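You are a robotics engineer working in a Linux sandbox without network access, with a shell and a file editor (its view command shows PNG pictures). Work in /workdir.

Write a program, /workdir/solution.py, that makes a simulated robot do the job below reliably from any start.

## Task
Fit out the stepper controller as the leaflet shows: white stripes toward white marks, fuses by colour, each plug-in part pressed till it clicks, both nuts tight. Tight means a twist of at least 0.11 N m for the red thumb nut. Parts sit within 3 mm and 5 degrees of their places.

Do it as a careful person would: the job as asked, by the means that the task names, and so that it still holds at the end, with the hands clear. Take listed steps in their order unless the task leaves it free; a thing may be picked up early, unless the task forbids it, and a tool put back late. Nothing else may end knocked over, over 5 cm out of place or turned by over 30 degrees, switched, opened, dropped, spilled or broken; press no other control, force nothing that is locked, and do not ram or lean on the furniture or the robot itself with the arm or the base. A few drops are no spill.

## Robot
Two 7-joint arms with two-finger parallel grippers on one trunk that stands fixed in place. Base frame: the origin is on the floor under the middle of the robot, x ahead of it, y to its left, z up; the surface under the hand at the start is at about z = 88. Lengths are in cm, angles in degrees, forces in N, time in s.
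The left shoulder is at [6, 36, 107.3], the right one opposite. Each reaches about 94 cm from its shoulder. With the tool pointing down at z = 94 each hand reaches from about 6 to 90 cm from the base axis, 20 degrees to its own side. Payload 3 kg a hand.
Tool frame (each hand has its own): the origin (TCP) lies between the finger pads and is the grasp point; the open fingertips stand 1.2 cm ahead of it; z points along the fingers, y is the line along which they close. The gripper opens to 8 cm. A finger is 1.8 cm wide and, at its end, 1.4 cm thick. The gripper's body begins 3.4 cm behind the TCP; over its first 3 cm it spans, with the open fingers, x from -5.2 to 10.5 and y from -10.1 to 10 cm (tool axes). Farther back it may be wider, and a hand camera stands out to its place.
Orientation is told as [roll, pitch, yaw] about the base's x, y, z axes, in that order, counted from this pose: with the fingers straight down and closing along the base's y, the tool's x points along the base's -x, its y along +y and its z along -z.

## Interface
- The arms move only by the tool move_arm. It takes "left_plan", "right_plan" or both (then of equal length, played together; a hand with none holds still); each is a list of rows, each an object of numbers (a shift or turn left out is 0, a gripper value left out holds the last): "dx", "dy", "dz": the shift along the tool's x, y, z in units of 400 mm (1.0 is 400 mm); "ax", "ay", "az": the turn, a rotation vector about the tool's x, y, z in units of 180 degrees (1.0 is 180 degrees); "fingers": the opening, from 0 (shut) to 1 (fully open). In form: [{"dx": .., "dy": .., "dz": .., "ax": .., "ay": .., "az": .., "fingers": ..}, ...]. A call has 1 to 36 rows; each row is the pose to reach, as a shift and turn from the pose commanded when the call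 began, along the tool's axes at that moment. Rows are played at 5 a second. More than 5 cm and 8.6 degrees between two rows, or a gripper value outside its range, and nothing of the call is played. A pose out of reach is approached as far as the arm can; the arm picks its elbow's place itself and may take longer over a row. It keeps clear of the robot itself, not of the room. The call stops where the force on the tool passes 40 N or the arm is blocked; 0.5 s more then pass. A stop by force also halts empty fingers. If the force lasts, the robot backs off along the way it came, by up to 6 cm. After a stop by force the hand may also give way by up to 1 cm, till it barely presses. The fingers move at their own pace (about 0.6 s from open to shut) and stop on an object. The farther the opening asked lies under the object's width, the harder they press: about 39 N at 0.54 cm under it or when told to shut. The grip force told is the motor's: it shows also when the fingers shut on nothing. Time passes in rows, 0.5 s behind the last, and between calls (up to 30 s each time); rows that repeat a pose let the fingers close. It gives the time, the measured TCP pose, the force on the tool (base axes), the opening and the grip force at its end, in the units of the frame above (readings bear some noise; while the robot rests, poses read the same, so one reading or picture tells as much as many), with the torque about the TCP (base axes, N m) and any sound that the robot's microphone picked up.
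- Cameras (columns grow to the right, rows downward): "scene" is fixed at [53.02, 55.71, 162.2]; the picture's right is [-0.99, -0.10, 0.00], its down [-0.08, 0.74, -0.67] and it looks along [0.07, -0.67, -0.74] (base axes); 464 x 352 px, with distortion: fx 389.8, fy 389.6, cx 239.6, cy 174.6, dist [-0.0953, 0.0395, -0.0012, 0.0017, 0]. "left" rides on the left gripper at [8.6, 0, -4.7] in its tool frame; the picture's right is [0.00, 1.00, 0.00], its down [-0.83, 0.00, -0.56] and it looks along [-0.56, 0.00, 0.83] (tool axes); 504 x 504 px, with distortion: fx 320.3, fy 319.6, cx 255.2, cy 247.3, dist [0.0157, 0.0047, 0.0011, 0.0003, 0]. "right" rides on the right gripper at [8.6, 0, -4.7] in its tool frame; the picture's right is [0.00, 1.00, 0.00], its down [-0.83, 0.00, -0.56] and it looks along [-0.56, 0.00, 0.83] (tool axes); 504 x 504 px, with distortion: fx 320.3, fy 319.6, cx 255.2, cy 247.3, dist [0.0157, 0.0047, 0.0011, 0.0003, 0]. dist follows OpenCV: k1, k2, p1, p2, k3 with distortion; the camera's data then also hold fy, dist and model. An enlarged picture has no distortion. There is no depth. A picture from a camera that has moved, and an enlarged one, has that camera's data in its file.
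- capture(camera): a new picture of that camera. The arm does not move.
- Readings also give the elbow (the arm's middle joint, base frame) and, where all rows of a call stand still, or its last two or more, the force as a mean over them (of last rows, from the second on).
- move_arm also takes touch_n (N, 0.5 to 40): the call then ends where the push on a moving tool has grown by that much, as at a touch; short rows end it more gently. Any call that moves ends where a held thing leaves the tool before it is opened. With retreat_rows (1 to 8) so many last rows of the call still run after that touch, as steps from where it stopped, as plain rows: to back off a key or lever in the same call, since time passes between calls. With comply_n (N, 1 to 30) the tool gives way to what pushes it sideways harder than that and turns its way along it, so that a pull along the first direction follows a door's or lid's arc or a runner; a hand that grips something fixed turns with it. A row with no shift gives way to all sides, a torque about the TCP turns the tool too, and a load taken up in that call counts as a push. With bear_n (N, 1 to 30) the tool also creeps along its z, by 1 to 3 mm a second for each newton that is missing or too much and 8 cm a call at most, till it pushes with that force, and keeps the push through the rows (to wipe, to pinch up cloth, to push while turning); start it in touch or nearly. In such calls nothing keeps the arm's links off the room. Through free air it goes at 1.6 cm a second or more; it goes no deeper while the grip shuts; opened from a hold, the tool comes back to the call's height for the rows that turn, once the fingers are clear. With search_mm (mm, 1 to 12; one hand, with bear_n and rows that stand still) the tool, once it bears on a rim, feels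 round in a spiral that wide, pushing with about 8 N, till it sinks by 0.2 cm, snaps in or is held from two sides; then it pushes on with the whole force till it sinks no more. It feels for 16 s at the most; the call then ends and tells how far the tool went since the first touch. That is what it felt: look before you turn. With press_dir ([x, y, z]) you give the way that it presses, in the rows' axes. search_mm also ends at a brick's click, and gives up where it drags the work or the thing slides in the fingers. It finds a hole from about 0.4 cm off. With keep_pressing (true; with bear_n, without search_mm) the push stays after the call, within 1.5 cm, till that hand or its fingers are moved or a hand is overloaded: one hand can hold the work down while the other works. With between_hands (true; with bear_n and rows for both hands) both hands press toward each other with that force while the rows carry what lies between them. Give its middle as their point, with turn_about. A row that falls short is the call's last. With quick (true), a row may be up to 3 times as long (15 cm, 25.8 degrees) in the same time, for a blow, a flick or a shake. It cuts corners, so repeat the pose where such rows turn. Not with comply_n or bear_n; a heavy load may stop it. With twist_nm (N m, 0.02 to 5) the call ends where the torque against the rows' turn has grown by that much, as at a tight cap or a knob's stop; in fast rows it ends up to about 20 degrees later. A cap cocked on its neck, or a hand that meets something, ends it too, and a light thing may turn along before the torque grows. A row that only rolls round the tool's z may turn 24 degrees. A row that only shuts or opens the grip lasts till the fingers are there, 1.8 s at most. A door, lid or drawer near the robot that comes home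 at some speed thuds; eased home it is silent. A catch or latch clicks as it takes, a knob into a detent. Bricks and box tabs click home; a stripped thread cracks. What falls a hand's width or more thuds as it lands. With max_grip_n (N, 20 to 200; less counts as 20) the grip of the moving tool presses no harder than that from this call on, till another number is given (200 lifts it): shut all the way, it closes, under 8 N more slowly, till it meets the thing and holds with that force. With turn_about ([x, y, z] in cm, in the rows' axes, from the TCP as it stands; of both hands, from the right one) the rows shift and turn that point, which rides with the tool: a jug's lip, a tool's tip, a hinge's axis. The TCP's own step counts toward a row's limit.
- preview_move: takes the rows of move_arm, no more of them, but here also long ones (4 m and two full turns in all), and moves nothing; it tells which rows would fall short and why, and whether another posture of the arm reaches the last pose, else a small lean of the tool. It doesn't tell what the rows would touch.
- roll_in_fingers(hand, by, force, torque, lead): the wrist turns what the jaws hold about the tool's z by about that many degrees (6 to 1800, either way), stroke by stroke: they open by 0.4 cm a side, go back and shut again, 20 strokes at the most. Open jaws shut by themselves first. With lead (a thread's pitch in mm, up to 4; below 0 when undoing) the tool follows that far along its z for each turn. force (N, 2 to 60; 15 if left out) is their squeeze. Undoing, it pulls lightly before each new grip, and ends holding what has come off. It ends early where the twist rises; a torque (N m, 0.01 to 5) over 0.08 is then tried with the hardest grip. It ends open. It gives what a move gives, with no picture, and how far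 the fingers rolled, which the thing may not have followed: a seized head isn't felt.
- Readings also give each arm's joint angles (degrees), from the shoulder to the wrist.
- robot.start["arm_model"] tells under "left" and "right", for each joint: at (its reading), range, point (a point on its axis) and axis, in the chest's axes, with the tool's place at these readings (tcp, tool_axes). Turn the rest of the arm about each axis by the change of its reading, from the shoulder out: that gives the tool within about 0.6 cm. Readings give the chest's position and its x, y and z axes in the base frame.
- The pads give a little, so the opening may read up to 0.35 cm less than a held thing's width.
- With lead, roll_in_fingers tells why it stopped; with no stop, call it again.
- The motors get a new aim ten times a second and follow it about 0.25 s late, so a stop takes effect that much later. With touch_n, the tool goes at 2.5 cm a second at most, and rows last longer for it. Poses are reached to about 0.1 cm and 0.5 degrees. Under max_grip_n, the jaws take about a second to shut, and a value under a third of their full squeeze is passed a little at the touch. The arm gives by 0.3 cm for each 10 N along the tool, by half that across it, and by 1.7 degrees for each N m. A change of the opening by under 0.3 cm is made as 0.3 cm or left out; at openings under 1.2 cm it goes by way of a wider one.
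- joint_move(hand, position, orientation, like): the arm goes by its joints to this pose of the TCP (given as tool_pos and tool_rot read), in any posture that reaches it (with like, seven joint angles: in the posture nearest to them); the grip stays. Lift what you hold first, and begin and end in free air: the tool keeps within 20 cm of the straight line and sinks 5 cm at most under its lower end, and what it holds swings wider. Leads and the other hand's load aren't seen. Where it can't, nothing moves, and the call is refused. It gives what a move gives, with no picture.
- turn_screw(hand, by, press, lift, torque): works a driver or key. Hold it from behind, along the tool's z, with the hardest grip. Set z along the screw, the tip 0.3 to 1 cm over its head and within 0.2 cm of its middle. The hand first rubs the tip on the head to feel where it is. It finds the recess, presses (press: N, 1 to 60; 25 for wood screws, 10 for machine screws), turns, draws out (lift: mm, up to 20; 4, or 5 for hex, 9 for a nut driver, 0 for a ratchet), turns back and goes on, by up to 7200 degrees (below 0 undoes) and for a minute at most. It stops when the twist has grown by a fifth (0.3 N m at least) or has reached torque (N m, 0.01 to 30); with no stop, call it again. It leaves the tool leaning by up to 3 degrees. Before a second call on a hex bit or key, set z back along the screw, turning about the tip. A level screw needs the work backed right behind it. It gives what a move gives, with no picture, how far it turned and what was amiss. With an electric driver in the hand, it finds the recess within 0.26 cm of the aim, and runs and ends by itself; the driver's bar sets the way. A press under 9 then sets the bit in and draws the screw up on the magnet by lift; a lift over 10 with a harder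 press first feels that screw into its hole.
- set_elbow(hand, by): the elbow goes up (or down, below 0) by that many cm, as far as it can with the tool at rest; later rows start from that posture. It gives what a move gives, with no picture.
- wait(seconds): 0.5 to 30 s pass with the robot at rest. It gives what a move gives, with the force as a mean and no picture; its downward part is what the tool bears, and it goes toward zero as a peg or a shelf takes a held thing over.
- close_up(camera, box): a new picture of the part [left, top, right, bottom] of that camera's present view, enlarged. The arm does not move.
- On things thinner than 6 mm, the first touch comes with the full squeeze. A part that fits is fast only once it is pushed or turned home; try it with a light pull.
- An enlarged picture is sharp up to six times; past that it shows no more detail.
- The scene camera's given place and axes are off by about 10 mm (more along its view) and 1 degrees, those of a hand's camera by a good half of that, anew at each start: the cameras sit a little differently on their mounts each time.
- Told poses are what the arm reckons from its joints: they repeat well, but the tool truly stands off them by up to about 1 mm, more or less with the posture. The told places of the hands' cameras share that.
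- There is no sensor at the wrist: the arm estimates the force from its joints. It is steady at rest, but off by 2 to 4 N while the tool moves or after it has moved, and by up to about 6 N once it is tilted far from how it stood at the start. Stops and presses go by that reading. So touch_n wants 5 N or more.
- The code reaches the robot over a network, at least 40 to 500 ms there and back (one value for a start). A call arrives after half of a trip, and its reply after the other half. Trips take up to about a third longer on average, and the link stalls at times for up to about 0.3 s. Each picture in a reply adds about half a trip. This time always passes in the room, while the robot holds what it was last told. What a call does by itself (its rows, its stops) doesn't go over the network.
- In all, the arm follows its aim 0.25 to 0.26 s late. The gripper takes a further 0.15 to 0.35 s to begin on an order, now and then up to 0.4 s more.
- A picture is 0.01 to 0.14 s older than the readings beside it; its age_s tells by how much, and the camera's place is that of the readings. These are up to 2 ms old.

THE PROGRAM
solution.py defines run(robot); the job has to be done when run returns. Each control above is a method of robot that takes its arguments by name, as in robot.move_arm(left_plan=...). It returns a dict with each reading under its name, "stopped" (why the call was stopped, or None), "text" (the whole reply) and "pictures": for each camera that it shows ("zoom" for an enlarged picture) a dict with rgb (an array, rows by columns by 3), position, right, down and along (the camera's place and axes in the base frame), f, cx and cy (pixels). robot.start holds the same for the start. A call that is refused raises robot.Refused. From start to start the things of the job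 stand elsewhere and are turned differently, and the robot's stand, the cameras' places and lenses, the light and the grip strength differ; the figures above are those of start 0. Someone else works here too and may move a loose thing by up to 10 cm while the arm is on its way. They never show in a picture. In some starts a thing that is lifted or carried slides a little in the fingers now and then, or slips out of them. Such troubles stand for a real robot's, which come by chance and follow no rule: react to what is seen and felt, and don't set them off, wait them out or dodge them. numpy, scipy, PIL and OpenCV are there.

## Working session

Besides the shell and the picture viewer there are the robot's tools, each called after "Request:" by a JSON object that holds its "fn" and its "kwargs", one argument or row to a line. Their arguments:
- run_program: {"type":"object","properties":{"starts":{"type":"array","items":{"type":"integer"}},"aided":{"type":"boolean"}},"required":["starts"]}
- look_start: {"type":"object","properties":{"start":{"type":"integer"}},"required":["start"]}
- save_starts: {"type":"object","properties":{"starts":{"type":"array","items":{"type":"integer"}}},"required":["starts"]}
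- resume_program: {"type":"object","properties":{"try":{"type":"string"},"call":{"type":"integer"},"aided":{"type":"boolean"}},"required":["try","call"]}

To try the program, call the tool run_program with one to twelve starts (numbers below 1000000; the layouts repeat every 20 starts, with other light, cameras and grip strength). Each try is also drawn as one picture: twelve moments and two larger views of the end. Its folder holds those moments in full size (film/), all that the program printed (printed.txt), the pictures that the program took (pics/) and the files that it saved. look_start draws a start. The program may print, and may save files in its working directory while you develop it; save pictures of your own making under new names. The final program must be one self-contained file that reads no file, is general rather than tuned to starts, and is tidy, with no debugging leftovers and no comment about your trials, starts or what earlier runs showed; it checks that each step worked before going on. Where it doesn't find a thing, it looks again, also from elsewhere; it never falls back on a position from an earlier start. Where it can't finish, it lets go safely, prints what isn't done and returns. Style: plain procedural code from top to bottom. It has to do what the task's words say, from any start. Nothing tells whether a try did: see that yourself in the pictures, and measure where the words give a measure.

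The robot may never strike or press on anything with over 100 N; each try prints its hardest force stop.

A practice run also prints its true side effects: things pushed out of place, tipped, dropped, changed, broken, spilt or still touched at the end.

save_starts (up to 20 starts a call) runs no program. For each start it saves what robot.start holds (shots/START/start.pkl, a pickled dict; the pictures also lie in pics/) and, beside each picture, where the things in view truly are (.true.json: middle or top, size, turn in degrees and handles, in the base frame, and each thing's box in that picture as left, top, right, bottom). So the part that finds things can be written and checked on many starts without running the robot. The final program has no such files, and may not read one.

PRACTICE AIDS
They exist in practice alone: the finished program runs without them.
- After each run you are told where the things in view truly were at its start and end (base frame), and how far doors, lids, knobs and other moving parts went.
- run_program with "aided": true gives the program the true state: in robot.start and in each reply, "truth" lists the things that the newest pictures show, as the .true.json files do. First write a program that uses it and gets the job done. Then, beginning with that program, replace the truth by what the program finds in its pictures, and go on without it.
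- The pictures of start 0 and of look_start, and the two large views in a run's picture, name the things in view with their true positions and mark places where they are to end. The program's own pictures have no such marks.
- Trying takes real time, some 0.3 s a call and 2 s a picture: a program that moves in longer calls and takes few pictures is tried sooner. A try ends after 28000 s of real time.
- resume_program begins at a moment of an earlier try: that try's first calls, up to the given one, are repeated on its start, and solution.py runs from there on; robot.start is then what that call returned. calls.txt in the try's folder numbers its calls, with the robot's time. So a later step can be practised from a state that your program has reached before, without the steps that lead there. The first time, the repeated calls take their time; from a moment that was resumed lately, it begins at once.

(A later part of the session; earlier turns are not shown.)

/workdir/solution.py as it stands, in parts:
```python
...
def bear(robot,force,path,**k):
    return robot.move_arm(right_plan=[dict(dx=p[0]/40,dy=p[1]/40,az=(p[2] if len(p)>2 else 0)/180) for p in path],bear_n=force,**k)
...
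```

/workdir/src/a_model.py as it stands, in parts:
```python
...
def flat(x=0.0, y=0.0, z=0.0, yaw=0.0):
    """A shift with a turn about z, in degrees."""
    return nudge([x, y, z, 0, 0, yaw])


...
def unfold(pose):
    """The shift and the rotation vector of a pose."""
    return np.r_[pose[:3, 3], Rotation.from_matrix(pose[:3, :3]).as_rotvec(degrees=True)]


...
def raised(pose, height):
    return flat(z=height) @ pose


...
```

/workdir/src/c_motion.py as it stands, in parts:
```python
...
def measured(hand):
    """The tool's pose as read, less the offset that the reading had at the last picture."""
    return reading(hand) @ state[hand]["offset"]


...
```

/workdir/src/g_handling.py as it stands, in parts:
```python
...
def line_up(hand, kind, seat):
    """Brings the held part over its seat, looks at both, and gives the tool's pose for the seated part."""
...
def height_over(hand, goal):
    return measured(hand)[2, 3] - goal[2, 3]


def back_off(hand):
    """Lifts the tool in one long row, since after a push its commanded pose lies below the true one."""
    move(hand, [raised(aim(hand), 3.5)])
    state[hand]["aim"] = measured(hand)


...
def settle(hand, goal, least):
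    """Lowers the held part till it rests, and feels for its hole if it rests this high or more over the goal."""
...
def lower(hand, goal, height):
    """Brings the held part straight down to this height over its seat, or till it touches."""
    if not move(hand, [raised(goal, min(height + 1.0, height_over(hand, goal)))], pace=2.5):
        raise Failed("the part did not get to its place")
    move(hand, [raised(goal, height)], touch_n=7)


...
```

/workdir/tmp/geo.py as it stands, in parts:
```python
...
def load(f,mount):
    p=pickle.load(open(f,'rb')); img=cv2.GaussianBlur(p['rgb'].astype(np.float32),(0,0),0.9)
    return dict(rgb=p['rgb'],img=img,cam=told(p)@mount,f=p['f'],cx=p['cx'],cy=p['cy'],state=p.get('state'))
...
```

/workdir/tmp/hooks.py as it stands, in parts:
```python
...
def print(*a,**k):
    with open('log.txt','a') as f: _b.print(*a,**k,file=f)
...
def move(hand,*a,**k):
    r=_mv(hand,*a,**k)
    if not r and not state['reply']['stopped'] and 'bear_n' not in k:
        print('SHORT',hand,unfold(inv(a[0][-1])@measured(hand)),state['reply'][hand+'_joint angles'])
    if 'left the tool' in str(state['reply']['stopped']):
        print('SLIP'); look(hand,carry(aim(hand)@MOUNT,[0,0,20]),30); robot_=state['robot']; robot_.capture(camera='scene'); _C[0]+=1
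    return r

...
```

Request:
{"fn": "resume_program", "kwargs": {
  "try": "030_start100",
  "call": 321,
  "aided": true
}}

```text
start 100: the program ran to its end; ended at 1509 s after 201 calls; force stops 0; side effects: controller bridge is still touched; picture: runs/033_start100/film.png
truly, at the start (base frame, cm): controller base middle [62.9, -2.1, 94.6], turned -92.0 degrees; white pillar middle [68.5, 20.3, 91.9], turned -92.0 degrees; white pillar middle [67.0, -24.9, 91.9], turned -92.0 degrees; fan bridge middle [73.9, -2.5, 91.9], turned -92.0 degrees; purple motor driver middle [58.6, 11.4, 91.4], turned -92.0 degrees; green terminal block middle [63.2, 11.3, 91.4], turned -92.0 degrees; purple motor driver middle [58.7, 16.0, 91.4], turned -2.0 degrees; green terminal block middle [63.3, 15.9, 91.4], turned -92.0 degrees; purple motor driver middle [58.9, 20.6, 91.4], turned -92.0 degrees; green terminal block middle [63.5, 20.5, 91.4], turned -2.0 degrees; purple motor driver middle [59.0, 25.2, 91.4], turned 178.0 degrees; green terminal block middle [63.6, 25.0, 91.4], turned -92.0 degrees; red fuse middle [57.5, -20.0, 91.4], turned -92.0 degrees; blue fuse middle [57.3, -24.6, 91.4], turned -92.0 degrees; yellow fuse middle [57.6, -15.4, 91.4], turned -92.0 degrees; orange relay middle [62.2, -15.5, 91.5], turned -92.0 degrees
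truly, at the end (base frame, cm): controller base middle [62.9, -2.0, 94.6], turned -92.0 degrees; white pillar middle [63.4, 6.0, 95.7], turned -91.0 degrees; white pillar middle [62.8, -10.1, 95.7], turned -91.0 degrees; fan bridge middle [63.1, -2.1, 98.0], turned -92.0 degrees; green terminal block middle [67.0, -7.3, 95.3], turned -92.0 degrees; green terminal block middle [67.1, -3.9, 95.3], turned -92.0 degrees; purple motor driver middle [63.2, -0.4, 95.3], turned -92.0 degrees; green terminal block middle [67.3, -0.5, 95.3], turned -92.0 degrees; purple motor driver middle [63.3, 3.0, 95.3], turned -92.0 degrees; green terminal block middle [67.4, 2.9, 95.3], turned -92.0 degrees; red fuse middle [59.2, 5.5, 95.3], turned -92.0 degrees; blue fuse middle [59.1, 2.5, 95.3], turned -93.0 degrees; yellow fuse middle [59.0, -0.5, 95.3], turned -92.0 degrees; orange relay middle [58.8, -3.7, 95.4], turned -92.0 degrees; orange relay middle [58.7, -6.9, 95.4], turned -92.0 degrees; processor module middle [67.0, 5.8, 95.1], turned -92.0 degrees
.5] h=-0.01 F [0.5, 1.5, 3.7]
35 off [-0.05  0.01 -0.43] at [62.96, -5.45] [0.0, -0.5, 88.4] h=-0.09 F [-2.4, -0.9, 3.7]
36 off [ 0.17 -0.09 -0.34] at [62.98, -5.55] [0.1, -0.1, 88.3] h=-0.03 F [-4.2, 2.2, 4.7]
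37 off [-0.15 -0.08  0.37] at [62.97, -5.39] [0.1, -0.2, 87.8] h=-0.03 F [-2.4, -6.5, 4.5]
38 off [ 0.07 -0.13 -0.17] at [62.99, -5.55] [0.0, 0.0, 88.2] h=-0.03 F [-2.0, 0.1, 4.0]
39 off [-0.03  0.06 -0.06] at [62.89, -5.44] [0.0, 0.0, 88.0] h=-0.15 F [0.1, -0.1, 4.5]
40 off [0.03 0.12 0.32] at [62.88, -5.5] [-0.2, -0.1, 88.0] h=-0.03 F [1.2, 2.1, 4.8]
41 off [-0.05 -0.02 -0.19] at [62.95, -5.47] [0.0, -0.1, 88.1] h=-0.15 F [-2.3, -1.3, 5.3]
42 off [-0.13 -0.1  -0.3 ] at [62.99, -5.43] [0.0, -0.2, 88.0] h=-0.05 F [-1.3, -1.3, 5.2]
43 off [-0.06 -0.06  0.11] at [63.01, -5.41] [0.0, -0.2, 88.0] h=-0.03 F [-0.6, -1.4, 4.2]
44 off [0.16 0.09 0.41] at [62.86, -5.53] [-0.2, -0.1, 87.7] h=-0.03 F [1.2, 1.7, 5.4]
45 off [0.09 0.03 0.58] at [62.91, -5.54] [0.1, -0.1, 87.5] h=-0.06 F [-1.7, 1.5, 5.7]
46 off [ 0.06  0.   -0.59] at [62.95, -5.52] [0.1, -0.4, 88.4] h=-0.12 F [0.4, -0.6, 4.7]
47 off [-0.   -0.1  -0.51] at [62.99, -5.49] [0.0, 0.0, 88.3] h=-0.07 F [-2.0, -0.6, 4.2]
48 off [ 0.    0.1  -0.29] at [62.9, -5.5] [0.0, -0.4, 88.2] h=-0.14 F [0.8, -0.2, 4.6]
49 off [ 0.09  0.01 -0.49] at [62.9, -5.56] [-0.1, -0.2, 88.3] h=-0.05 F [-0.9, 0.1, 5.3]
50 off [ 0.16 -0.03 -0.29] at [62.93, -5.56] [-0.2, -0.2, 88.4] h=-0.05 F [-0.6, 3.6, 4.1]
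51 off [ 0.12 -0.13  0.33] at [63.0, -5.57] [-0.1, -0.2, 88.0] h=-0.08 F [-3.1, 1.5, 3.6]
52 off [-0.11 -0.04 -0.38] at [62.93, -5.43] [-0.2, -0.2, 88.2] h=-0.04 F [-0.1, -1.1, 3.5]
53 off [ 0.12 -0.04  0.66] at [62.92, -5.58] [-0.1, -0.2, 87.6] h=-0.06 F [-2.9, 1.8, 4.8]
54 off [0.04 0.07 0.03] at [62.87, -5.5] [-0.2, -0.4, 88.0] h=-0.16 F [-0.7, 1.0, 4.0]
55 off [-0.06 -0.04  0.62] at [62.94, -5.46] [-0.1, -0.4, 87.6] h=-0.16 F [-2.1, -2.2, 4.1]
56 off [-0.1   0.17  0.36] at [62.86, -5.46] [-0.4, 0.0, 87.8] h=-0.07 F [2.4, 0.8, 4.1]
57 off [-0.05  0.05 -0.17] at [62.91, -5.43] [-0.1, -0.4, 88.2] h=-0.14 F [0.5, -0.4, 4.0]
58 off [-0.04  0.   -0.68] at [62.95, -5.45] [-0.1, -0.1, 88.5] h=-0.05 F [-1.1, -1.7, 4.3]
59 off [-0.    0.16 -0.3 ] at [62.85, -5.51] [-0.3, 0.1, 88.0] h=-0.07 F [1.4, 0.5, 4.1]
end [62.87, -5.5, 98.81] [-0.2, 0.1, 88.0] F [-2.2, 0.0, 4.5] [-0.12, -0.12, -0.15] ['clock: 1507.9']
    end controller base [62.9, -2.0, 94.6] -92.0 0 [90.4, 98.7]
    end fan bridge [63.1, -2.1, 98.0] -92.0 0 [97.3, 98.7]
```

```bash
cd /workdir && head -40 runs/033_start100/printed.txt | cut -c1-200
```

```text
z0 98.88
0 off [ 0.    0.15 -0.5 ] at [62.85, -5.49] [-0.4, -0.2, 88.1] h=0.12 F [2.2, -1.6, 3.4] circle -> 0.04
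1 off [ 0.15 -0.06 -0.11] at [62.98, -5.64] [0.0, -0.1, 88.2] h=0.13 F [-4.0, -0.8, 5.5] cross -> 0.01
2 off [ 0.11 -0.03  0.07] at [62.95, -5.56] [0.0, -0.2, 88.2] h=-0.01 F [-2.7, 0.8, 4.4]
3 off [-0.16  0.09  0.05] at [62.91, -5.48] [-0.1, -0.2, 88.0] h=0.12 F [-1.2, -3.3, 3.6] rose -> 0.12 cross -> 0.12 cross -> 0.12
4 off [-0.06  0.1  -0.28] at [62.85, -5.46] [-0.2, -0.2, 88.0] h=0.12 F [2.5, -3.5, 4.6] rose4 -> -0.03
5 off [-0.02 -0.12 -0.14] at [62.99, -5.47] [-0.1, -0.2, 88.0] h=0.11 F [-0.8, 0.2, 4.1] circle -> 0.11 cross -> 0.11 cross -> -0.02
6 off [-0.1  -0.08  0.35] at [62.99, -5.45] [-0.2, -0.2, 87.9] h=0.09 F [-1.8, -2.0, 4.9] cross -> 0.09 cross -> 0.09 cross -> 0.09
7 off [-0.07 -0.01  0.67] at [62.91, -5.44] [-0.3, -0.2, 87.4] h=0.06 F [-1.5, -1.2, 3.3] rose -> 0.06 cross -> 0.06 cross -> -0.05
8 off [0.16 0.08 0.06] at [62.88, -5.56] [-0.3, -0.4, 87.9] h=0.09 F [-1.9, 1.0, 5.8] rose4 -> 0.09 cross -> 0.09 cross -> 0.09
9 off [-0.08 -0.12  0.66] at [63.0, -5.45] [-0.1, -0.2, 87.7] h=0.05 F [-3.0, 0.7, 3.5]
10 off [ 0.01 -0.13  0.17] at [62.99, -5.52] [-0.1, -0.4, 87.7] h=-0.03 F [-2.0, -0.6, 3.3]
11 off [0.09 0.04 0.58] at [62.9, -5.56] [-0.2, -0.1, 87.3] h=0.06 F [-1.0, -0.3, 3.4] circle -> -0.09
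12 off [-0.16  0.01 -0.06] at [62.92, -5.43] [-0.2, -0.2, 87.8] h=0.04 F [-2.1, -3.1, 4.6]
13 off [-0.15  0.05  0.49] at [62.91, -5.43] [-0.2, -0.2, 87.5] h=0.04 F [-0.2, -2.2, 4.4]
14 off [ 0.03 -0.08  0.48] at [62.96, -5.53] [-0.3, -0.6, 87.7] h=-0.06 F [-1.4, 2.0, 4.6]
15 off [0.   0.   0.35] at [62.93, -5.47] [0.1, -0.2, 87.7] h=-0.08 F [0.1, 0.4, 4.2]
16 off [-0.12  0.11  0.26] at [62.87, -5.44] [0.0, -0.2, 87.8] h=0.04 F [0.6, -3.1, 4.0]
17 off [ 0.1  -0.1   0.42] at [63.01, -5.57] [0.1, -0.2, 87.8] h=0.03 F [-0.9, 1.6, 4.4]
18 off [-0.1  -0.14  0.5 ] at [63.05, -5.43] [0.2, -0.2, 87.8] h=0.03 F [-6.3, -1.7, 4.7]
19 off [ 0.12  0.13 -0.04] at [62.86, -5.54] [-0.1, -0.3, 87.8] h=0.02 F [1.5, 1.4, 3.1]
20 off [-0.08 -0.17  0.2 ] at [63.04, -5.42] [0.1, -0.2, 87.8] h=0.03 F [-6.9, -2.8, 5.3]
21 off [ 0.07  0.11 -0.31] at [62.86, -5.57] [-0.2, -0.3, 87.9] h=0.02 F [1.6, 1.3, 3.3]
22 off [-0.1   0.05  0.43] at [62.89, -5.41] [-0.2, -0.3, 87.6] h=0.01 F [-0.8, -0.6, 3.9]
23 off [ 0.16 -0.12 -0.02] at [63.0, -5.56] [-0.1, -0.3, 88.0] h=0.00 F [-3.5, 2.9, 3.5]
24 off [ 0.13 -0.03  0.13] at [62.96, -5.59] [-0.3, -0.2, 88.1] h=0.01 F [-1.8, 2.6, 4.3]
25 off [-0.16  0.06  0.59] at [62.89, -5.43] [-0.3, -0.2, 87.6] h=0.00 F [0.3, -1.7, 4.2]
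26 off [0.11 0.13 0.22] at [62.87, -5.56] [0.0, -0.3, 88.0] h=0.00 F [0.4, 1.9, 4.7]
27 off [-0.09  0.09 -0.4 ] at [62.88, -5.42] [-0.1, -0.3, 88.1] h=-0.01 F [-0.3, -3.1, 4.8]
28 off [ 0.11 -0.15  0.46] at [63.0, -5.56] [-0.1, -0.3, 87.9] h=0.00 F [-3.8, 3.5, 5.5]
29 off [-0.11 -0.04 -0.26] at [62.96, -5.43] [-0.1, -0.3, 88.4] h=0.00 F [-1.3, -0.4, 3.6]
30 off [ 0.07 -0.11 -0.15] at [63.01, -5.53] [-0.1, -0.2, 87.9] h=0.00 F [-1.5, -1.2, 4.7]
31 off [-0.17 -0.08 -0.11] at [62.99, -5.41] [-0.2, -0.2, 87.9] h=-0.03 F [-1.4, -2.1, 4.5]
32 off [-0.13  0.05 -0.17] at [62.87, -5.4] [-0.2, -0.2, 87.9] h=-0.01 F [0.6, -2.8, 3.8]
33 off [ 0.08  0.05 -0.1 ] at [62.89, -5.55] [-0.2, -0.2, 87.8] h=-0.02 F [-2.6, -0.7, 4.4]
34 off [0.12 0.04 0.43] at [62.87, -5.56] [-0.3, -0.2, 87.5] h=-0.01 F [0.5, 1.5, 3.7]
35 off [-0.05  0.01 -0.43] at [62.96, -5.45] [0.0, -0.5, 88.4] h=-0.09 F [-2.4, -0.9, 3.7]
36 off [ 0.17 -0.09 -0.34] at [62.98, -5.55] [0.1, -0.1, 88.3] h=-0.03 F [-4.2, 2.2, 4.7]
37 off [-0.15 -0.08  0.37] at [62.97, -5.39] [0.1, -0.2, 87.8] h=-0.03 F [-2.4, -6.5, 4.5]
38 off [ 0.07 -0.13 -0.17] at [62.99, -5.55] [0.0, 0.0, 88.2] h=-0.03 F [-2.0, 0.1, 4.0]
```

```bash
cd /workdir && cat > tmp/xb2.py <<'E'

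import pickle
def truth():
    r=state['robot'].close_up(camera='right',box=[200,330,310,440])
    return [(t['centre'][2],*t['foot_top_z']) for t in r['truth'] if t['name']=='fan bridge'][0]
H='right'
def m_none(goal): pass
def m_p15(goal): bear(H,15,STILL*8,0.13)
def m_p28(goal): bear(H,28,STILL*8,0.13)
def m_probe(goal):
    above=raised(goal,0.55)
    for axis in (1,0):
        walls=[]
        for side in (1,-1):
            move(H,[above@flat(*(np.eye(2)[axis]*side*0.22))])
            walls.append(unfold(inv(above)@measured(H)))
        mid=np.mean(walls,0)
        above=above@(flat(0,mid[1],0,mid[5]) if axis else flat(mid[0]))
    move(H,[above]); move(H,[raised(above,-0.45)],touch_n=7)
def m_degauss(goal):
    above=raised(goal,0.55)
    move(H,[above]+[above@flat(r*np.cos(a),r*np.sin(a)) for r,a in zip(np.linspace(.35,.1,32),np.arange(32)*np.pi/4)]+[above])
    move(H,[raised(above,-0.45)],touch_n=7)
def m_liss(goal):
    t=np.arange(1,33)/32*2*np.pi
    bear(H,5,[(0.15*np.sin(5*a),0.15*np.sin(4*a),0,0.9*np.sin(3*a)) for a in t]+STILL*3)
def run(robot):
    state.update(pickle.load(open('/workdir/runs/030_start100/c309.pkl','rb')),robot=robot,reply=robot.start)
    state[H]['held']=np.eye(4); state[H]['aim']=measured(H)
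    centre=raised(flat(-0.03,0.02)@measured(H),-0.15)
    rng=np.random.default_rng(2)
    for k in range(12):
        off=[*rng.uniform(-.13,.13,2),0,rng.uniform(-.6,.6)]
        for m in (m_p15,m_p28,m_probe,m_liss):
            goal=centre@flat(*off)
            move(H,[raised(aim(H),0.7),raised(goal,0.7)])
            move(H,[raised(goal,0.2)],touch_n=7); bear(H,5,STILL*8)
            h0=height_over(H,centre); t0=truth()
            if t0[2]<98.65: print(k,np.round(off,2),'direct',f'{h0:.2f}',t0); break
            m(goal); bear(H,5,STILL*8)
            print(k,np.round(off,2),m.__name__,f'{h0:.2f}',t0,'->',f'{height_over(H,centre):.2f}',truth(),np.round(unfold(inv(centre)@measured(H)),2))
E
cat src/[a-z]_*.py tmp/xb2.py > solution.py
```

```text
(no output)
```

Request:
{"fn": "resume_program", "kwargs": {
  "try": "030_start100",
  "call": 321,
  "aided": true
}}

```text
start 100: the program ran to its end; ended at 1638 s after 387 calls; force stops 0; side effects: controller bridge is still touched; picture: runs/034_start100/film.png
truly, at the start (base frame, cm): controller base middle [62.9, -2.1, 94.6], turned -92.0 degrees; white pillar middle [68.5, 20.3, 91.9], turned -92.0 degrees; white pillar middle [67.0, -24.9, 91.9], turned -92.0 degrees; fan bridge middle [73.9, -2.5, 91.9], turned -92.0 degrees; purple motor driver middle [58.6, 11.4, 91.4], turned -92.0 degrees; green terminal block middle [63.2, 11.3, 91.4], turned -92.0 degrees; purple motor driver middle [58.7, 16.0, 91.4], turned -2.0 degrees; green terminal block middle [63.3, 15.9, 91.4], turned -92.0 degrees; purple motor driver middle [58.9, 20.6, 91.4], turned -92.0 degrees; green terminal block middle [63.5, 20.5, 91.4], turned -2.0 degrees; purple motor driver middle [59.0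, 25.2, 91.4], turned 178.0 degrees; green terminal block middle [63.6, 25.0, 91.4], turned -92.0 degrees; red fuse middle [57.5, -20.0, 91.4], turned -92.0 degrees; blue fuse middle [57.3, -24.6, 91.4], turned -92.0 degrees; yellow fuse middle [57.6, -15.4, 91.4], turned -92.0 degrees; orange relay middle [62.2, -15.5, 91.5], turned -92.0 degrees
truly, at the end (base frame, cm): controller base middle [62.8, -2.2, 94.6], turned -92.0 degrees; white pillar middle [63.3, 5.8, 95.7], turned -92.0 degrees; white pillar middle [62.7, -10.2, 95.7], turned -90.0 degrees; fan bridge middle [63.0, -2.1, 97.9], turned -92.0 degrees; green terminal block middle [66.9, -7.4, 95.3], turned -92.0 degrees; green terminal block middle [67.0, -4.0, 95.3], turned -92.0 degrees; purple motor driver middle [63.1, -0.5, 95.3], turned -92.0 degrees; green terminal block middle [67.1, -0.6, 95.3], turned -92.0 degrees; purple motor driver middle [63.2, 2.9, 95.3], turned -92.0 degrees; green terminal block middle [67.3, 2.8, 95.3], turned -92.0 degrees; red fuse middle [59.1, 5.4, 95.3], turned -92.0 degrees; blue fuse middle [58.9, 2.4, 95.3], turned -93.0 degrees; yellow fuse middle [58.8, -0.6, 95.3], turned -92.0 degrees; orange relay middle [58.7, -3.8, 95.4], turned -92.0 degrees; orange relay middle [58.6, -7.0, 95.4], turned -92.0 degrees; processor module middle [66.9, 5.7, 95.1], turned -92.0 degrees
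.2  -0.2 ]
6 [-0.03 -0.08  0.   -0.18] m_liss -0.08 (98.0, 97.4, 98.7) -> -0.19 (97.9, 97.2, 98.6) [ 0.43 -0.08  0.19 -0.1   0.1  -0.1 ]
7 [0.   0.1  0.   0.33] m_p15 -0.06 (98.0, 97.4, 98.7) -> -0.19 (97.9, 97.2, 98.6) [-0.02  0.04  0.19 -0.1   0.1   0.  ]
7 [0.   0.1  0.   0.33] m_p28 -0.15 (98.0, 97.2, 98.7) -> -0.15 (98.0, 97.2, 98.7) [ 0.06  0.1   0.15  0.3  -0.3   0.3 ]
7 [0.   0.1  0.   0.33] m_probe -0.07 (98.0, 97.4, 98.7) -> -0.07 (98.0, 97.4, 98.7) [-0.    0.26  0.07  0.2  -0.1   0.6 ]
7 [0.   0.1  0.   0.33] direct -0.20 (97.9, 97.2, 98.6)
8 [-0.05  0.11  0.   -0.03] m_p15 -0.09 (98.0, 97.4, 98.7) -> -0.09 (98.0, 97.4, 98.7) [-0.03  0.11  0.09 -0.3   0.1   0.3 ]
8 [-0.05  0.11  0.   -0.03] m_p28 -0.07 (98.0, 97.4, 98.7) -> -0.07 (98.0, 97.4, 98.7) [-0.01  0.17  0.07  0.4  -0.1  -0.3 ]
8 [-0.05  0.11  0.   -0.03] m_probe -0.15 (98.0, 97.2, 98.7) -> -0.19 (97.9, 97.2, 98.6) [-0.01  0.25  0.19 -0.2   0.2   0.1 ]
8 [-0.05  0.11  0.   -0.03] m_liss -0.05 (98.0, 97.4, 98.7) -> -0.19 (97.9, 97.2, 98.5) [0.52 0.06 0.19 0.   0.1  0.4 ]
9 [ 0.05 -0.1   0.   -0.47] m_p15 -0.06 (98.0, 97.4, 98.7) -> -0.07 (98.0, 97.4, 98.7) [-0.12 -0.1   0.07  0.1   0.1  -0.5 ]
9 [ 0.05 -0.1   0.   -0.47] m_p28 -0.08 (98.0, 97.4, 98.7) -> -0.08 (98.0, 97.4, 98.7) [-0.14  0.01  0.08  0.3  -0.2  -0.5 ]
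9 [ 0.05 -0.1   0.   -0.47] m_probe -0.17 (98.0, 97.2, 98.7) -> -0.17 (97.9, 97.2, 98.6) [-0.   -0.02  0.17 -0.2   0.2  -0.8 ]
9 [ 0.05 -0.1   0.   -0.47] m_liss -0.06 (98.0, 97.4, 98.7) -> -0.20 (97.9, 97.2, 98.6) [ 0.5 -0.1  0.2 -0.   0.3 -0.3]
10 [-0.08  0.1   0.    0.22] m_p15 -0.03 (98.1, 97.4, 98.7) -> -0.06 (98.0, 97.4, 98.7) [-0.19  0.09  0.06  0.2   0.2   0.4 ]
10 [-0.08  0.1   0.    0.22] m_p28 -0.04 (98.1, 97.4, 98.8) -> -0.06 (98.0, 97.4, 98.7) [-0.2   0.14  0.06  0.3  -0.3   0.  ]
10 [-0.08  0.1   0.    0.22] m_probe -0.09 (98.0, 97.4, 98.7) -> -0.07 (98.0, 97.4, 98.7) [-0.06  0.31  0.07 -0.4  -0.    0.5 ]
10 [-0.08  0.1   0.    0.22] m_liss -0.08 (98.0, 97.2, 98.7) -> -0.21 (97.9, 97.2, 98.6) [ 0.34  0.14  0.21 -0.1   0.4   0.3 ]
11 [ 0.09  0.04  0.   -0.11] m_p15 -0.04 (98.1, 97.4, 98.7) -> -0.06 (98.0, 97.4, 98.7) [ 0.02  0.02  0.06 -0.    0.3  -0.2 ]
11 [ 0.09  0.04  0.   -0.11] m_p28 -0.05 (98.0, 97.4, 98.7) -> -0.06 (98.0, 97.4, 98.7) [-0.01  0.14  0.06  0.1  -0.1   0.1 ]
11 [ 0.09  0.04  0.   -0.11] m_probe -0.08 (98.0, 97.4, 98.7) -> -0.16 (98.0, 97.2, 98.7) [ 0.04  0.11  0.16 -0.2  -0.4  -0.4 ]
11 [ 0.09  0.04  0.   -0.11] direct -0.19 (97.9, 97.2, 98.6)
```

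```bash
cd /workdir && cat runs/034_start100/printed.txt | cut -c1-200
```

```text
0 [-0.06 -0.05  0.    0.38] m_p15 0.11 (98.0, 97.4, 98.7) -> -0.01 (97.9, 97.2, 98.5) [ 0.08  0.03  0.01 -0.1  -0.1   0.5 ]
0 [-0.06 -0.05  0.    0.38] m_p28 0.13 (98.0, 97.4, 98.7) -> -0.01 (97.9, 97.2, 98.6) [ 0.09  0.03  0.01 -0.1  -0.    0.3 ]
0 [-0.06 -0.05  0.    0.38] m_probe 0.11 (98.0, 97.4, 98.7) -> 0.08 (98.0, 97.4, 98.7) [-0.02 -0.02 -0.08  0.    0.1   0.3 ]
0 [-0.06 -0.05  0.    0.38] m_liss 0.07 (98.0, 97.4, 98.7) -> -0.07 (97.9, 97.2, 98.5) [ 0.44 -0.12  0.07 -0.1   0.4   0.5 ]
1 [-0.11  0.03  0.    0.27] m_p15 0.03 (98.0, 97.4, 98.7) -> 0.03 (98.0, 97.4, 98.7) [-0.23 -0.02 -0.03  0.1  -0.1   0.3 ]
1 [-0.11  0.03  0.    0.27] m_p28 0.03 (98.0, 97.4, 98.7) -> 0.03 (98.0, 97.4, 98.7) [-0.24  0.06 -0.03  0.4  -0.4   0.4 ]
1 [-0.11  0.03  0.    0.27] m_probe 0.03 (98.0, 97.4, 98.7) -> 0.04 (98.0, 97.4, 98.7) [-0.14  0.26 -0.04  0.   -0.    0.3 ]
1 [-0.11  0.03  0.    0.27] m_liss -0.00 (98.0, 97.3, 98.7) -> -0.13 (97.9, 97.2, 98.6) [ 0.25  0.1   0.13 -0.2   0.5   0.  ]
2 [-0.08 -0.12  0.   -0.27] m_p15 0.02 (98.0, 97.4, 98.7) -> 0.01 (98.0, 97.4, 98.7) [-0.21 -0.02 -0.01 -0.4   0.3  -0.5 ]
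2 [-0.08 -0.12  0.   -0.27] m_p28 0.01 (98.0, 97.4, 98.7) -> -0.13 (97.9, 97.2, 98.6) [-0.16  0.11  0.13  0.2   0.   -0.5 ]
2 [-0.08 -0.12  0.   -0.27] m_probe -0.03 (98.0, 97.4, 98.7) -> -0.10 (98.0, 97.2, 98.7) [-0.17 -0.07  0.1  -0.3  -0.1  -0.4 ]
2 [-0.08 -0.12  0.   -0.27] m_liss -0.01 (98.0, 97.4, 98.7) -> -0.15 (97.9, 97.2, 98.6) [ 0.35 -0.22  0.15 -0.1   0.3   0.5 ]
3 [ 0.04  0.02  0.   -0.42] m_p15 -0.03 (98.0, 97.4, 98.7) -> -0.03 (98.0, 97.4, 98.7) [ 0.01 -0.05  0.03  0.4   0.1   0.  ]
3 [ 0.04  0.02  0.   -0.42] m_p28 -0.06 (98.0, 97.4, 98.7) -> -0.07 (98.0, 97.4, 98.7) [-0.05  0.02  0.07  0.4  -0.4  -0.5 ]
3 [ 0.04  0.02  0.   -0.42] m_probe -0.04 (98.0, 97.4, 98.7) -> -0.04 (98.0, 97.4, 98.7) [-0.03  0.27  0.04 -0.1  -0.1  -0.8 ]
3 [ 0.04  0.02  0.   -0.42] direct -0.17 (97.9, 97.2, 98.6)
4 [-0.02  0.04  0.   -0.09] m_p15 -0.05 (98.0, 97.4, 98.7) -> -0.05 (98.0, 97.4, 98.7) [-0.06  0.13  0.05  0.1   0.2  -0.4 ]
4 [-0.02  0.04  0.   -0.09] m_p28 -0.06 (98.0, 97.4, 98.7) -> -0.06 (98.0, 97.4, 98.7) [-0.03  0.13  0.06  0.1   0.1  -0.3 ]
4 [-0.02  0.04  0.   -0.09] m_probe -0.08 (98.0, 97.4, 98.7) -> -0.20 (97.9, 97.2, 98.5) [ 0.    0.14  0.2   0.1   0.   -0.5 ]
4 [-0.02  0.04  0.   -0.09] m_liss -0.15 (98.0, 97.2, 98.7) -> -0.19 (97.9, 97.2, 98.6) [ 0.44 -0.02  0.19 -0.1   0.1   0.6 ]
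5 [0.03 0.12 0.   0.22] m_p15 -0.07 (98.0, 97.4, 98.7) -> -0.07 (98.0, 97.4, 98.7) [-0.1   0.04  0.07 -0.    0.1  -0.3 ]
5 [0.03 0.12 0.   0.22] m_p28 -0.06 (98.0, 97.4, 98.7) -> -0.06 (98.0, 97.4, 98.7) [-0.1   0.18  0.06  0.3  -0.2   0.1 ]
5 [0.03 0.12 0.   0.22] m_probe -0.06 (98.0, 97.4, 98.7) -> -0.05 (98.0, 97.4, 98.7) [-0.04  0.34  0.05 -0.2  -0.    0.6 ]
5 [0.03 0.12 0.   0.22] m_liss -0.08 (98.0, 97.3, 98.7) -> -0.18 (97.9, 97.2, 98.6) [ 0.46  0.14  0.18 -0.2   0.2   0.3 ]
6 [-0.03 -0.08  0.   -0.18] m_p15 -0.06 (98.0, 97.4, 98.7) -> -0.07 (98.0, 97.4, 98.7) [-0.14 -0.04  0.07 -0.    0.2  -0.2 ]
6 [-0.03 -0.08  0.   -0.18] m_p28 -0.07 (98.0, 97.4, 98.7) -> -0.07 (98.0, 97.4, 98.7) [-0.14  0.06  0.07  0.2   0.   -0.1 ]
6 [-0.03 -0.08  0.   -0.18] m_probe -0.07 (98.0, 97.4, 98.7) -> -0.19 (97.9, 97.2, 98.6) [-0.07  0.02  0.19  0.2  -0.2  -0.2 ]
6 [-0.03 -0.08  0.   -0.18] m_liss -0.08 (98.0, 97.4, 98.7) -> -0.19 (97.9, 97.2, 98.6) [ 0.43 -0.08  0.19 -0.1   0.1  -0.1 ]
7 [0.   0.1  0.   0.33] m_p15 -0.06 (98.0, 97.4, 98.7) -> -0.19 (97.9, 97.2, 98.6) [-0.02  0.04  0.19 -0.1   0.1   0.  ]
7 [0.   0.1  0.   0.33] m_p28 -0.15 (98.0, 97.2, 98.7) -> -0.15 (98.0, 97.2, 98.7) [ 0.06  0.1   0.15  0.3  -0.3   0.3 ]
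7 [0.   0.1  0.   0.33] m_probe -0.07 (98.0, 97.4, 98.7) -> -0.07 (98.0, 97.4, 98.7) [-0.    0.26  0.07  0.2  -0.1   0.6 ]
7 [0.   0.1  0.   0.33] direct -0.20 (97.9, 97.2, 98.6)
8 [-0.05  0.11  0.   -0.03] m_p15 -0.09 (98.0, 97.4, 98.7) -> -0.09 (98.0, 97.4, 98.7) [-0.03  0.11  0.09 -0.3   0.1   0.3 ]
8 [-0.05  0.11  0.   -0.03] m_p28 -0.07 (98.0, 97.4, 98.7) -> -0.07 (98.0, 97.4, 98.7) [-0.01  0.17  0.07  0.4  -0.1  -0.3 ]
8 [-0.05  0.11  0.   -0.03] m_probe -0.15 (98.0, 97.2, 98.7) -> -0.19 (97.9, 97.2, 98.6) [-0.01  0.25  0.19 -0.2   0.2   0.1 ]
8 [-0.05  0.11  0.   -0.03] m_liss -0.05 (98.0, 97.4, 98.7) -> -0.19 (97.9, 97.2, 98.5) [0.52 0.06 0.19 0.   0.1  0.4 ]
9 [ 0.05 -0.1   0.   -0.47] m_p15 -0.06 (98.0, 97.4, 98.7) -> -0.07 (98.0, 97.4, 98.7) [-0.12 -0.1   0.07  0.1   0.1  -0.5 ]
9 [ 0.05 -0.1   0.   -0.47] m_p28 -0.08 (98.0, 97.4, 98.7) -> -0.08 (98.0, 97.4, 98.7) [-0.14  0.01  0.08  0.3  -0.2  -0.5 ]
9 [ 0.05 -0.1   0.   -0.47] m_probe -0.17 (98.0, 97.2, 98.7) -> -0.17 (97.9, 97.2, 98.6) [-0.   -0.02  0.17 -0.2   0.2  -0.8 ]
9 [ 0.05 -0.1   0.   -0.47] m_liss -0.06 (98.0, 97.4, 98.7) -> -0.20 (97.9, 97.2, 98.6) [ 0.5 -0.1  0.2 -0.   0.3 -0.3]
10 [-0.08  0.1   0.    0.22] m_p15 -0.03 (98.1, 97.4, 98.7) -> -0.06 (98.0, 97.4, 98.7) [-0.19  0.09  0.06  0.2   0.2   0.4 ]
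10 [-0.08  0.1   0.    0.22] m_p28 -0.04 (98.1, 97.4, 98.8) -> -0.06 (98.0, 97.4, 98.7) [-0.2   0.14  0.06  0.3  -0.3   0.  ]
10 [-0.08  0.1   0.    0.22] m_probe -0.09 (98.0, 97.4, 98.7) -> -0.07 (98.0, 97.4, 98.7) [-0.06  0.31  0.07 -0.4  -0.    0.5 ]
10 [-0.08  0.1   0.    0.22] m_liss -0.08 (98.0, 97.2, 98.7) -> -0.21 (97.9, 97.2, 98.6) [ 0.34  0.14  0.21 -0.1   0.4   0.3 ]
11 [ 0.09  0.04  0.   -0.11] m_p15 -0.04 (98.1, 97.4, 98.7) -> -0.06 (98.0, 97.4, 98.7) [ 0.02  0.02  0.06 -0.    0.3  -0.2 ]
11 [ 0.09  0.04  0.   -0.11] m_p28 -0.05 (98.0, 97.4, 98.7) -> -0.06 (98.0, 97.4, 98.7) [-0.01  0.14  0.06  0.1  -0.1   0.1 ]
11 [ 0.09  0.04  0.   -0.11] m_probe -0.08 (98.0, 97.4, 98.7) -> -0.16 (98.0, 97.2, 98.7) [ 0.04  0.11  0.16 -0.2  -0.4  -0.4 ]
11 [ 0.09  0.04  0.   -0.11] direct -0.19 (97.9, 97.2, 98.6)
```

```bash
cd /workdir && cat > tmp/xb3.py <<'E'

import pickle
def truth():
    r=state['robot'].close_up(camera='right',box=[200,330,310,440])
    return [(t['centre'][2],*t['foot_top_z']) for t in r['truth'] if t['name']=='fan bridge'][0]
H='right'
def m_circle(goal): bear(H, 6, [(0.1 * np.cos(angle), 0.1 * np.sin(angle)) for angle in np.arange(0, 13, 0.6)] + STILL * 3)
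def m_raster(goal,a=0.3,b=0.15):
    bear(H,6,[goal[:2,:2]@(b*np.sin(t),a*np.sin(5*t)) for t in np.linspace(0,2*np.pi,31)]+STILL*3)
def run(robot):
    state.update(pickle.load(open('/workdir/runs/030_start100/v078.pkl','rb'))['state'],robot=robot,reply=robot.start)
    state[H]['aim']=measured(H)
    global look
    whole=pickle.load(open('/workdir/tmp/whole100.pkl','rb'))
    robot.start['pictures']=whole
    rng=np.random.default_rng(3)
    seat=flat(0,0.3,3.0)
    for k in range(30):
        back_off(H)
        off=[*rng.uniform(-.13,.13,2),0,rng.uniform(-.5,.5)]
        goal=line_up(H,'bridge',seat)@flat(*off)
        lower(H, goal, PARTS['bridge'].entry + 0.3)
        ok=settle(H,goal,0.3)
        t=truth(); s=f'{k} {np.round(off,2)} ok={ok} h={height_over(H,goal):.2f} {t}'
        for _ in range(3):
            if t[2]<98.65 or not ok: break
            m_raster(goal); t=truth(); s+=f' raster-> {height_over(H,goal):.2f} {t} F {state["reply"]["right_contact_force"]}'
        print(s,np.round(unfold(state['drift'])[[0,1,5]],2))
E
cat src/[a-z]_*.py tmp/xb3.py > solution.py; ls shots | tr '\n' ' '; grep -n "robot\"\].start" src/*.py
```

```text
0 1 10 11 12 13 14 15 16 17 18 19 2 3 4 5 6 7 8 9 src/c_motion.py:180:    whole = state["robot"].start["pictures"][hand]
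```

Request:
{"fn": "save_starts", "kwargs": {
  "starts": [100]
}}

```text
shots/100: start.pkl, pics/000_scene.true.json, pics/000_right.true.json, pics/000_left.true.json
```

```bash
cd /workdir && python3 - <<'E'
import pickle
s=pickle.load(open('shots/100/start.pkl','rb'))
pickle.dump({h:{k:s['pictures'][h][k] for k in('f','cx','cy')} for h in('left','right')},open('tmp/whole100.pkl','wb'))
E
```

```text
(no output)
```

Request:
{"fn": "resume_program", "kwargs": {
  "try": "030_start100",
  "call": 321,
  "aided": true
}}

```text
start 100: the program ran to its end; ended at 1591 s after 286 calls; force stops 0; side effects: controller bridge is still touched; picture: runs/036_start100/film.png
truly, at the start (base frame, cm): controller base middle [62.9, -2.1, 94.6], turned -92.0 degrees; white pillar middle [68.5, 20.3, 91.9], turned -92.0 degrees; white pillar middle [67.0, -24.9, 91.9], turned -92.0 degrees; fan bridge middle [73.9, -2.5, 91.9], turned -92.0 degrees; purple motor driver middle [58.6, 11.4, 91.4], turned -92.0 degrees; green terminal block middle [63.2, 11.3, 91.4], turned -92.0 degrees; purple motor driver middle [58.7, 16.0, 91.4], turned -2.0 degrees; green terminal block middle [63.3, 15.9, 91.4], turned -92.0 degrees; purple motor driver middle [58.9, 20.6, 91.4], turned -92.0 degrees; green terminal block middle [63.5, 20.5, 91.4], turned -2.0 degrees; purple motor driver middle [59.0, 25.2, 91.4], turned 178.0 degrees; green terminal block middle [63.6, 25.0, 91.4], turned -92.0 degrees; red fuse middle [57.5, -20.0, 91.4], turned -92.0 degrees; blue fuse middle [57.3, -24.6, 91.4], turned -92.0 degrees; yellow fuse middle [57.6, -15.4, 91.4], turned -92.0 degrees; orange relay middle [62.2, -15.5, 91.5], turned -92.0 degrees
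truly, at the end (base frame, cm): controller base middle [62.2, -4.2, 94.6], turned -100.0 degrees; white pillar middle [63.8, 3.7, 95.7], turned -98.0 degrees; white pillar middle [61.1, -12.1, 95.7], turned -100.0 degrees; fan bridge middle [62.4, -4.2, 97.9], turned -99.0 degrees; green terminal block middle [65.6, -9.9, 95.3], turned -100.0 degrees; green terminal block middle [66.2, -6.6, 95.3], turned -100.0 degrees; purple motor driver middle [62.7, -2.5, 95.3], turned -100.0 degrees; green terminal block middle [66.7, -3.2, 95.3], turned -100.0 degrees; purple motor driver middle [63.3, 0.8, 95.3], turned -99.0 degrees; green terminal block middle [67.3, 0.1, 95.3], turned -100.0 degrees; red fuse middle [59.5, 3.8, 95.3], turned -99.0 degrees; blue fuse middle [59.0, 0.8, 95.3], turned -100.0 degrees; yellow fuse middle [58.5, -2.1, 95.3], turned -99.0 degrees; orange relay middle [58.0, -5.3, 95.4], turned -99.0 degrees; orange relay middle [57.4, -8.4, 95.4], turned -99.0 degrees; processor module middle [67.3, 3.1, 95.1], turned -99.0 degrees
e h=0.11 (98.0, 97.4, 98.7) raster-> -0.02 (97.9, 97.2, 98.6) F [-3.8, 1.6, 4.9] [ 1.5  -0.1  -6.01]
10 [-0.03 -0.11  0.    0.16] ok=True h=0.04 (98.0, 97.2, 98.7) raster-> -0.03 (97.9, 97.2, 98.6) F [-2.1, 0.9, 5.2] [ 1.54 -0.12 -6.07]
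11 [ 0.11 -0.08  0.    0.13] ok=True h=-0.01 (97.9, 97.2, 98.6) [ 1.53 -0.11 -6.11]
12 [-0.05  0.06  0.    0.22] ok=True h=0.16 (98.1, 97.4, 98.8) raster-> -0.01 (97.9, 97.2, 98.6) F [0.2, -0.6, 5.2] [ 1.59 -0.14 -6.14]
13 [-0.07  0.09  0.    0.16] ok=True h=0.09 (98.0, 97.4, 98.7) raster-> -0.05 (97.9, 97.2, 98.6) F [0.5, 0.0, 4.6] [ 1.59 -0.16 -6.23]
14 [ 0.05  0.08  0.   -0.07] ok=True h=0.03 (98.0, 97.3, 98.7) raster-> -0.03 (97.9, 97.2, 98.6) F [0.4, 0.6, 6.1] [ 1.6  -0.15 -6.26]
15 [ 0.07  0.1   0.   -0.4 ] ok=True h=-0.02 (97.9, 97.2, 98.5) [ 1.61 -0.2  -6.39]
16 [ 0.09 -0.03  0.   -0.02] ok=True h=-0.03 (97.9, 97.2, 98.5) [ 1.63 -0.21 -6.42]
17 [-0.09  0.05  0.   -0.21] ok=True h=0.10 (98.0, 97.4, 98.7) raster-> -0.05 (97.9, 97.2, 98.6) F [-1.4, -2.6, 6.1] [ 1.67 -0.23 -6.44]
18 [ 0.1  -0.06  0.    0.06] ok=True h=0.12 (98.0, 97.4, 98.7) raster-> -0.01 (97.9, 97.2, 98.6) F [-1.6, 0.0, 5.2] [ 1.65 -0.21 -6.48]
19 [-0.03  0.03  0.   -0.3 ] ok=True h=0.02 (98.0, 97.2, 98.7) raster-> -0.01 (97.9, 97.2, 98.6) F [1.4, -0.9, 5.2] [ 1.65 -0.28 -6.46]
20 [-0.08  0.06  0.    0.25] ok=True h=0.11 (98.0, 97.3, 98.7) raster-> -0.02 (97.9, 97.2, 98.6) F [0.4, 0.3, 4.9] [ 1.65 -0.25 -6.49]
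21 [ 0.02  0.11  0.   -0.29] ok=True h=0.10 (98.0, 97.4, 98.7) raster-> -0.02 (97.9, 97.2, 98.6) F [-1.0, 3.0, 5.3] [ 1.63 -0.3  -6.58]
22 [ 0.09 -0.09  0.    0.46] ok=True h=0.09 (98.0, 97.4, 98.7) raster-> -0.03 (97.9, 97.2, 98.6) F [-2.3, -0.1, 6.7] [ 1.67 -0.3  -6.69]
23 [0.03 0.03 0.   0.47] ok=True h=0.08 (98.0, 97.3, 98.7) raster-> -0.02 (97.9, 97.2, 98.6) F [0.2, -0.6, 5.8] [ 1.67 -0.3  -6.65]
24 [ 0.07  0.08  0.   -0.45] ok=True h=0.01 (97.9, 97.2, 98.6) [ 1.67 -0.3  -6.75]
25 [-0.03 -0.11  0.   -0.31] ok=True h=0.08 (98.0, 97.3, 98.6) [ 2.13 -0.39 -8.64]
26 [-0.07  0.09  0.   -0.37] ok=True h=0.06 (98.0, 97.2, 98.7) raster-> 0.02 (97.9, 97.2, 98.6) F [-1.6, -1.5, 5.4] [ 2.12 -0.41 -8.67]
27 [-0.05 -0.    0.    0.35] ok=True h=-0.00 (97.9, 97.2, 98.6) [ 2.12 -0.4  -8.68]
28 [ 0.12  0.05  0.   -0.29] ok=True h=0.10 (98.0, 97.4, 98.7) raster-> -0.01 (97.9, 97.2, 98.6) F [2.2, 2.4, 5.0] [ 2.02 -0.58 -7.71]
29 [ 0.01  0.05  0.   -0.45] ok=True h=0.01 (98.0, 97.2, 98.7) raster-> -0.03 (97.9, 97.2, 98.6) F [0.6, 2.9, 5.9] [ 2.05 -0.57 -7.54]
```

```bash
cd /workdir && cat runs/035_start100/printed.txt | cut -c1-260
```

```text
cat: runs/035_start100/printed.txt: No such file or directory
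```

```bash
cd /workdir; ls runs | tail -4; cat runs/036_start100/printed.txt | cut -c1-260; head -3 solution.py; tail -5 solution.py
```

```text
032_start100
033_start100
034_start100
036_start100
0 [-0.11 -0.07  0.    0.3 ] ok=True h=0.10 (98.0, 97.4, 98.7) raster-> -0.03 (97.9, 97.2, 98.6) F [-2.9, -1.5, 4.6] [-0.02  0.04  0.05]
1 [ 0.02 -0.11  0.   -0.07] ok=True h=-0.11 (97.9, 97.2, 98.6) [-0.04  0.05 -0.02]
2 [-0.01 -0.09  0.    0.23] ok=True h=-0.13 (97.9, 97.2, 98.6) [ 0.88  0.12 -2.7 ]
3 [-0.1  -0.03  0.    0.02] ok=True h=-0.15 (97.9, 97.2, 98.6) [ 0.87  0.11 -2.7 ]
4 [-0.02  0.02  0.    0.24] ok=True h=-0.06 (97.9, 97.2, 98.6) [ 1.09  0.09 -3.67]
5 [ 0.12 -0.06  0.    0.15] ok=False h=0.44 (98.6, 97.2, 100.1) [ 1.07  0.08 -3.7 ]
6 [ 0.05 -0.05  0.   -0.5 ] ok=True h=-0.07 (97.9, 97.2, 98.6) [ 1.16  0.03 -4.36]
7 [ 0.12 -0.05  0.   -0.19] ok=True h=0.12 (98.0, 97.4, 98.7) raster-> -0.05 (97.9, 97.2, 98.5) F [-1.7, 2.0, 4.5] [ 1.47 -0.05 -5.82]
8 [ 0.1   0.02  0.   -0.03] ok=True h=0.11 (98.0, 97.4, 98.7) raster-> -0.04 (97.9, 97.2, 98.6) F [-0.7, 2.5, 4.9] [ 1.47 -0.1  -5.89]
9 [ 0.07 -0.12  0.    0.21] ok=True h=0.11 (98.0, 97.4, 98.7) raster-> -0.02 (97.9, 97.2, 98.6) F [-3.8, 1.6, 4.9] [ 1.5  -0.1  -6.01]
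10 [-0.03 -0.11  0.    0.16] ok=True h=0.04 (98.0, 97.2, 98.7) raster-> -0.03 (97.9, 97.2, 98.6) F [-2.1, 0.9, 5.2] [ 1.54 -0.12 -6.07]
11 [ 0.11 -0.08  0.    0.13] ok=True h=-0.01 (97.9, 97.2, 98.6) [ 1.53 -0.11 -6.11]
12 [-0.05  0.06  0.    0.22] ok=True h=0.16 (98.1, 97.4, 98.8) raster-> -0.01 (97.9, 97.2, 98.6) F [0.2, -0.6, 5.2] [ 1.59 -0.14 -6.14]
13 [-0.07  0.09  0.    0.16] ok=True h=0.09 (98.0, 97.4, 98.7) raster-> -0.05 (97.9, 97.2, 98.6) F [0.5, 0.0, 4.6] [ 1.59 -0.16 -6.23]
14 [ 0.05  0.08  0.   -0.07] ok=True h=0.03 (98.0, 97.3, 98.7) raster-> -0.03 (97.9, 97.2, 98.6) F [0.4, 0.6, 6.1] [ 1.6  -0.15 -6.26]
15 [ 0.07  0.1   0.   -0.4 ] ok=True h=-0.02 (97.9, 97.2, 98.5) [ 1.61 -0.2  -6.39]
16 [ 0.09 -0.03  0.   -0.02] ok=True h=-0.03 (97.9, 97.2, 98.5) [ 1.63 -0.21 -6.42]
17 [-0.09  0.05  0.   -0.21] ok=True h=0.10 (98.0, 97.4, 98.7) raster-> -0.05 (97.9, 97.2, 98.6) F [-1.4, -2.6, 6.1] [ 1.67 -0.23 -6.44]
18 [ 0.1  -0.06  0.    0.06] ok=True h=0.12 (98.0, 97.4, 98.7) raster-> -0.01 (97.9, 97.2, 98.6) F [-1.6, 0.0, 5.2] [ 1.65 -0.21 -6.48]
19 [-0.03  0.03  0.   -0.3 ] ok=True h=0.02 (98.0, 97.2, 98.7) raster-> -0.01 (97.9, 97.2, 98.6) F [1.4, -0.9, 5.2] [ 1.65 -0.28 -6.46]
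20 [-0.08  0.06  0.    0.25] ok=True h=0.11 (98.0, 97.3, 98.7) raster-> -0.02 (97.9, 97.2, 98.6) F [0.4, 0.3, 4.9] [ 1.65 -0.25 -6.49]
21 [ 0.02  0.11  0.   -0.29] ok=True h=0.10 (98.0, 97.4, 98.7) raster-> -0.02 (97.9, 97.2, 98.6) F [-1.0, 3.0, 5.3] [ 1.63 -0.3  -6.58]
22 [ 0.09 -0.09  0.    0.46] ok=True h=0.09 (98.0, 97.4, 98.7) raster-> -0.03 (97.9, 97.2, 98.6) F [-2.3, -0.1, 6.7] [ 1.67 -0.3  -6.69]
23 [0.03 0.03 0.   0.47] ok=True h=0.08 (98.0, 97.3, 98.7) raster-> -0.02 (97.9, 97.2, 98.6) F [0.2, -0.6, 5.8] [ 1.67 -0.3  -6.65]
24 [ 0.07  0.08  0.   -0.45] ok=True h=0.01 (97.9, 97.2, 98.6) [ 1.67 -0.3  -6.75]
25 [-0.03 -0.11  0.   -0.31] ok=True h=0.08 (98.0, 97.3, 98.6) [ 2.13 -0.39 -8.64]
26 [-0.07  0.09  0.   -0.37] ok=True h=0.06 (98.0, 97.2, 98.7) raster-> 0.02 (97.9, 97.2, 98.6) F [-1.6, -1.5, 5.4] [ 2.12 -0.41 -8.67]
27 [-0.05 -0.    0.    0.35] ok=True h=-0.00 (97.9, 97.2, 98.6) [ 2.12 -0.4  -8.68]
28 [ 0.12  0.05  0.   -0.29] ok=True h=0.10 (98.0, 97.4, 98.7) raster-> -0.01 (97.9, 97.2, 98.6) F [2.2, 2.4, 5.0] [ 2.02 -0.58 -7.71]
29 [ 0.01  0.05  0.   -0.45] ok=True h=0.01 (98.0, 97.2, 98.7) raster-> -0.03 (97.9, 97.2, 98.6) F [0.6, 2.9, 5.9] [ 2.05 -0.57 -7.54]
"""Fits out the stepper controller in the order of its leaflet.

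Lengths are in cm and poses are 4 x 4 matrices. The board's frame has its origin in the middle of the
        t=truth(); s=f'{k} {np.round(off,2)} ok={ok} h={height_over(H,goal):.2f} {t}'
        for _ in range(3):
            if t[2]<98.65 or not ok: break
            m_raster(goal); t=truth(); s+=f' raster-> {height_over(H,goal):.2f} {t} F {state["reply"]["right_contact_force"]}'
        print(s,np.round(unfold(state['drift'])[[0,1,5]],2))
```

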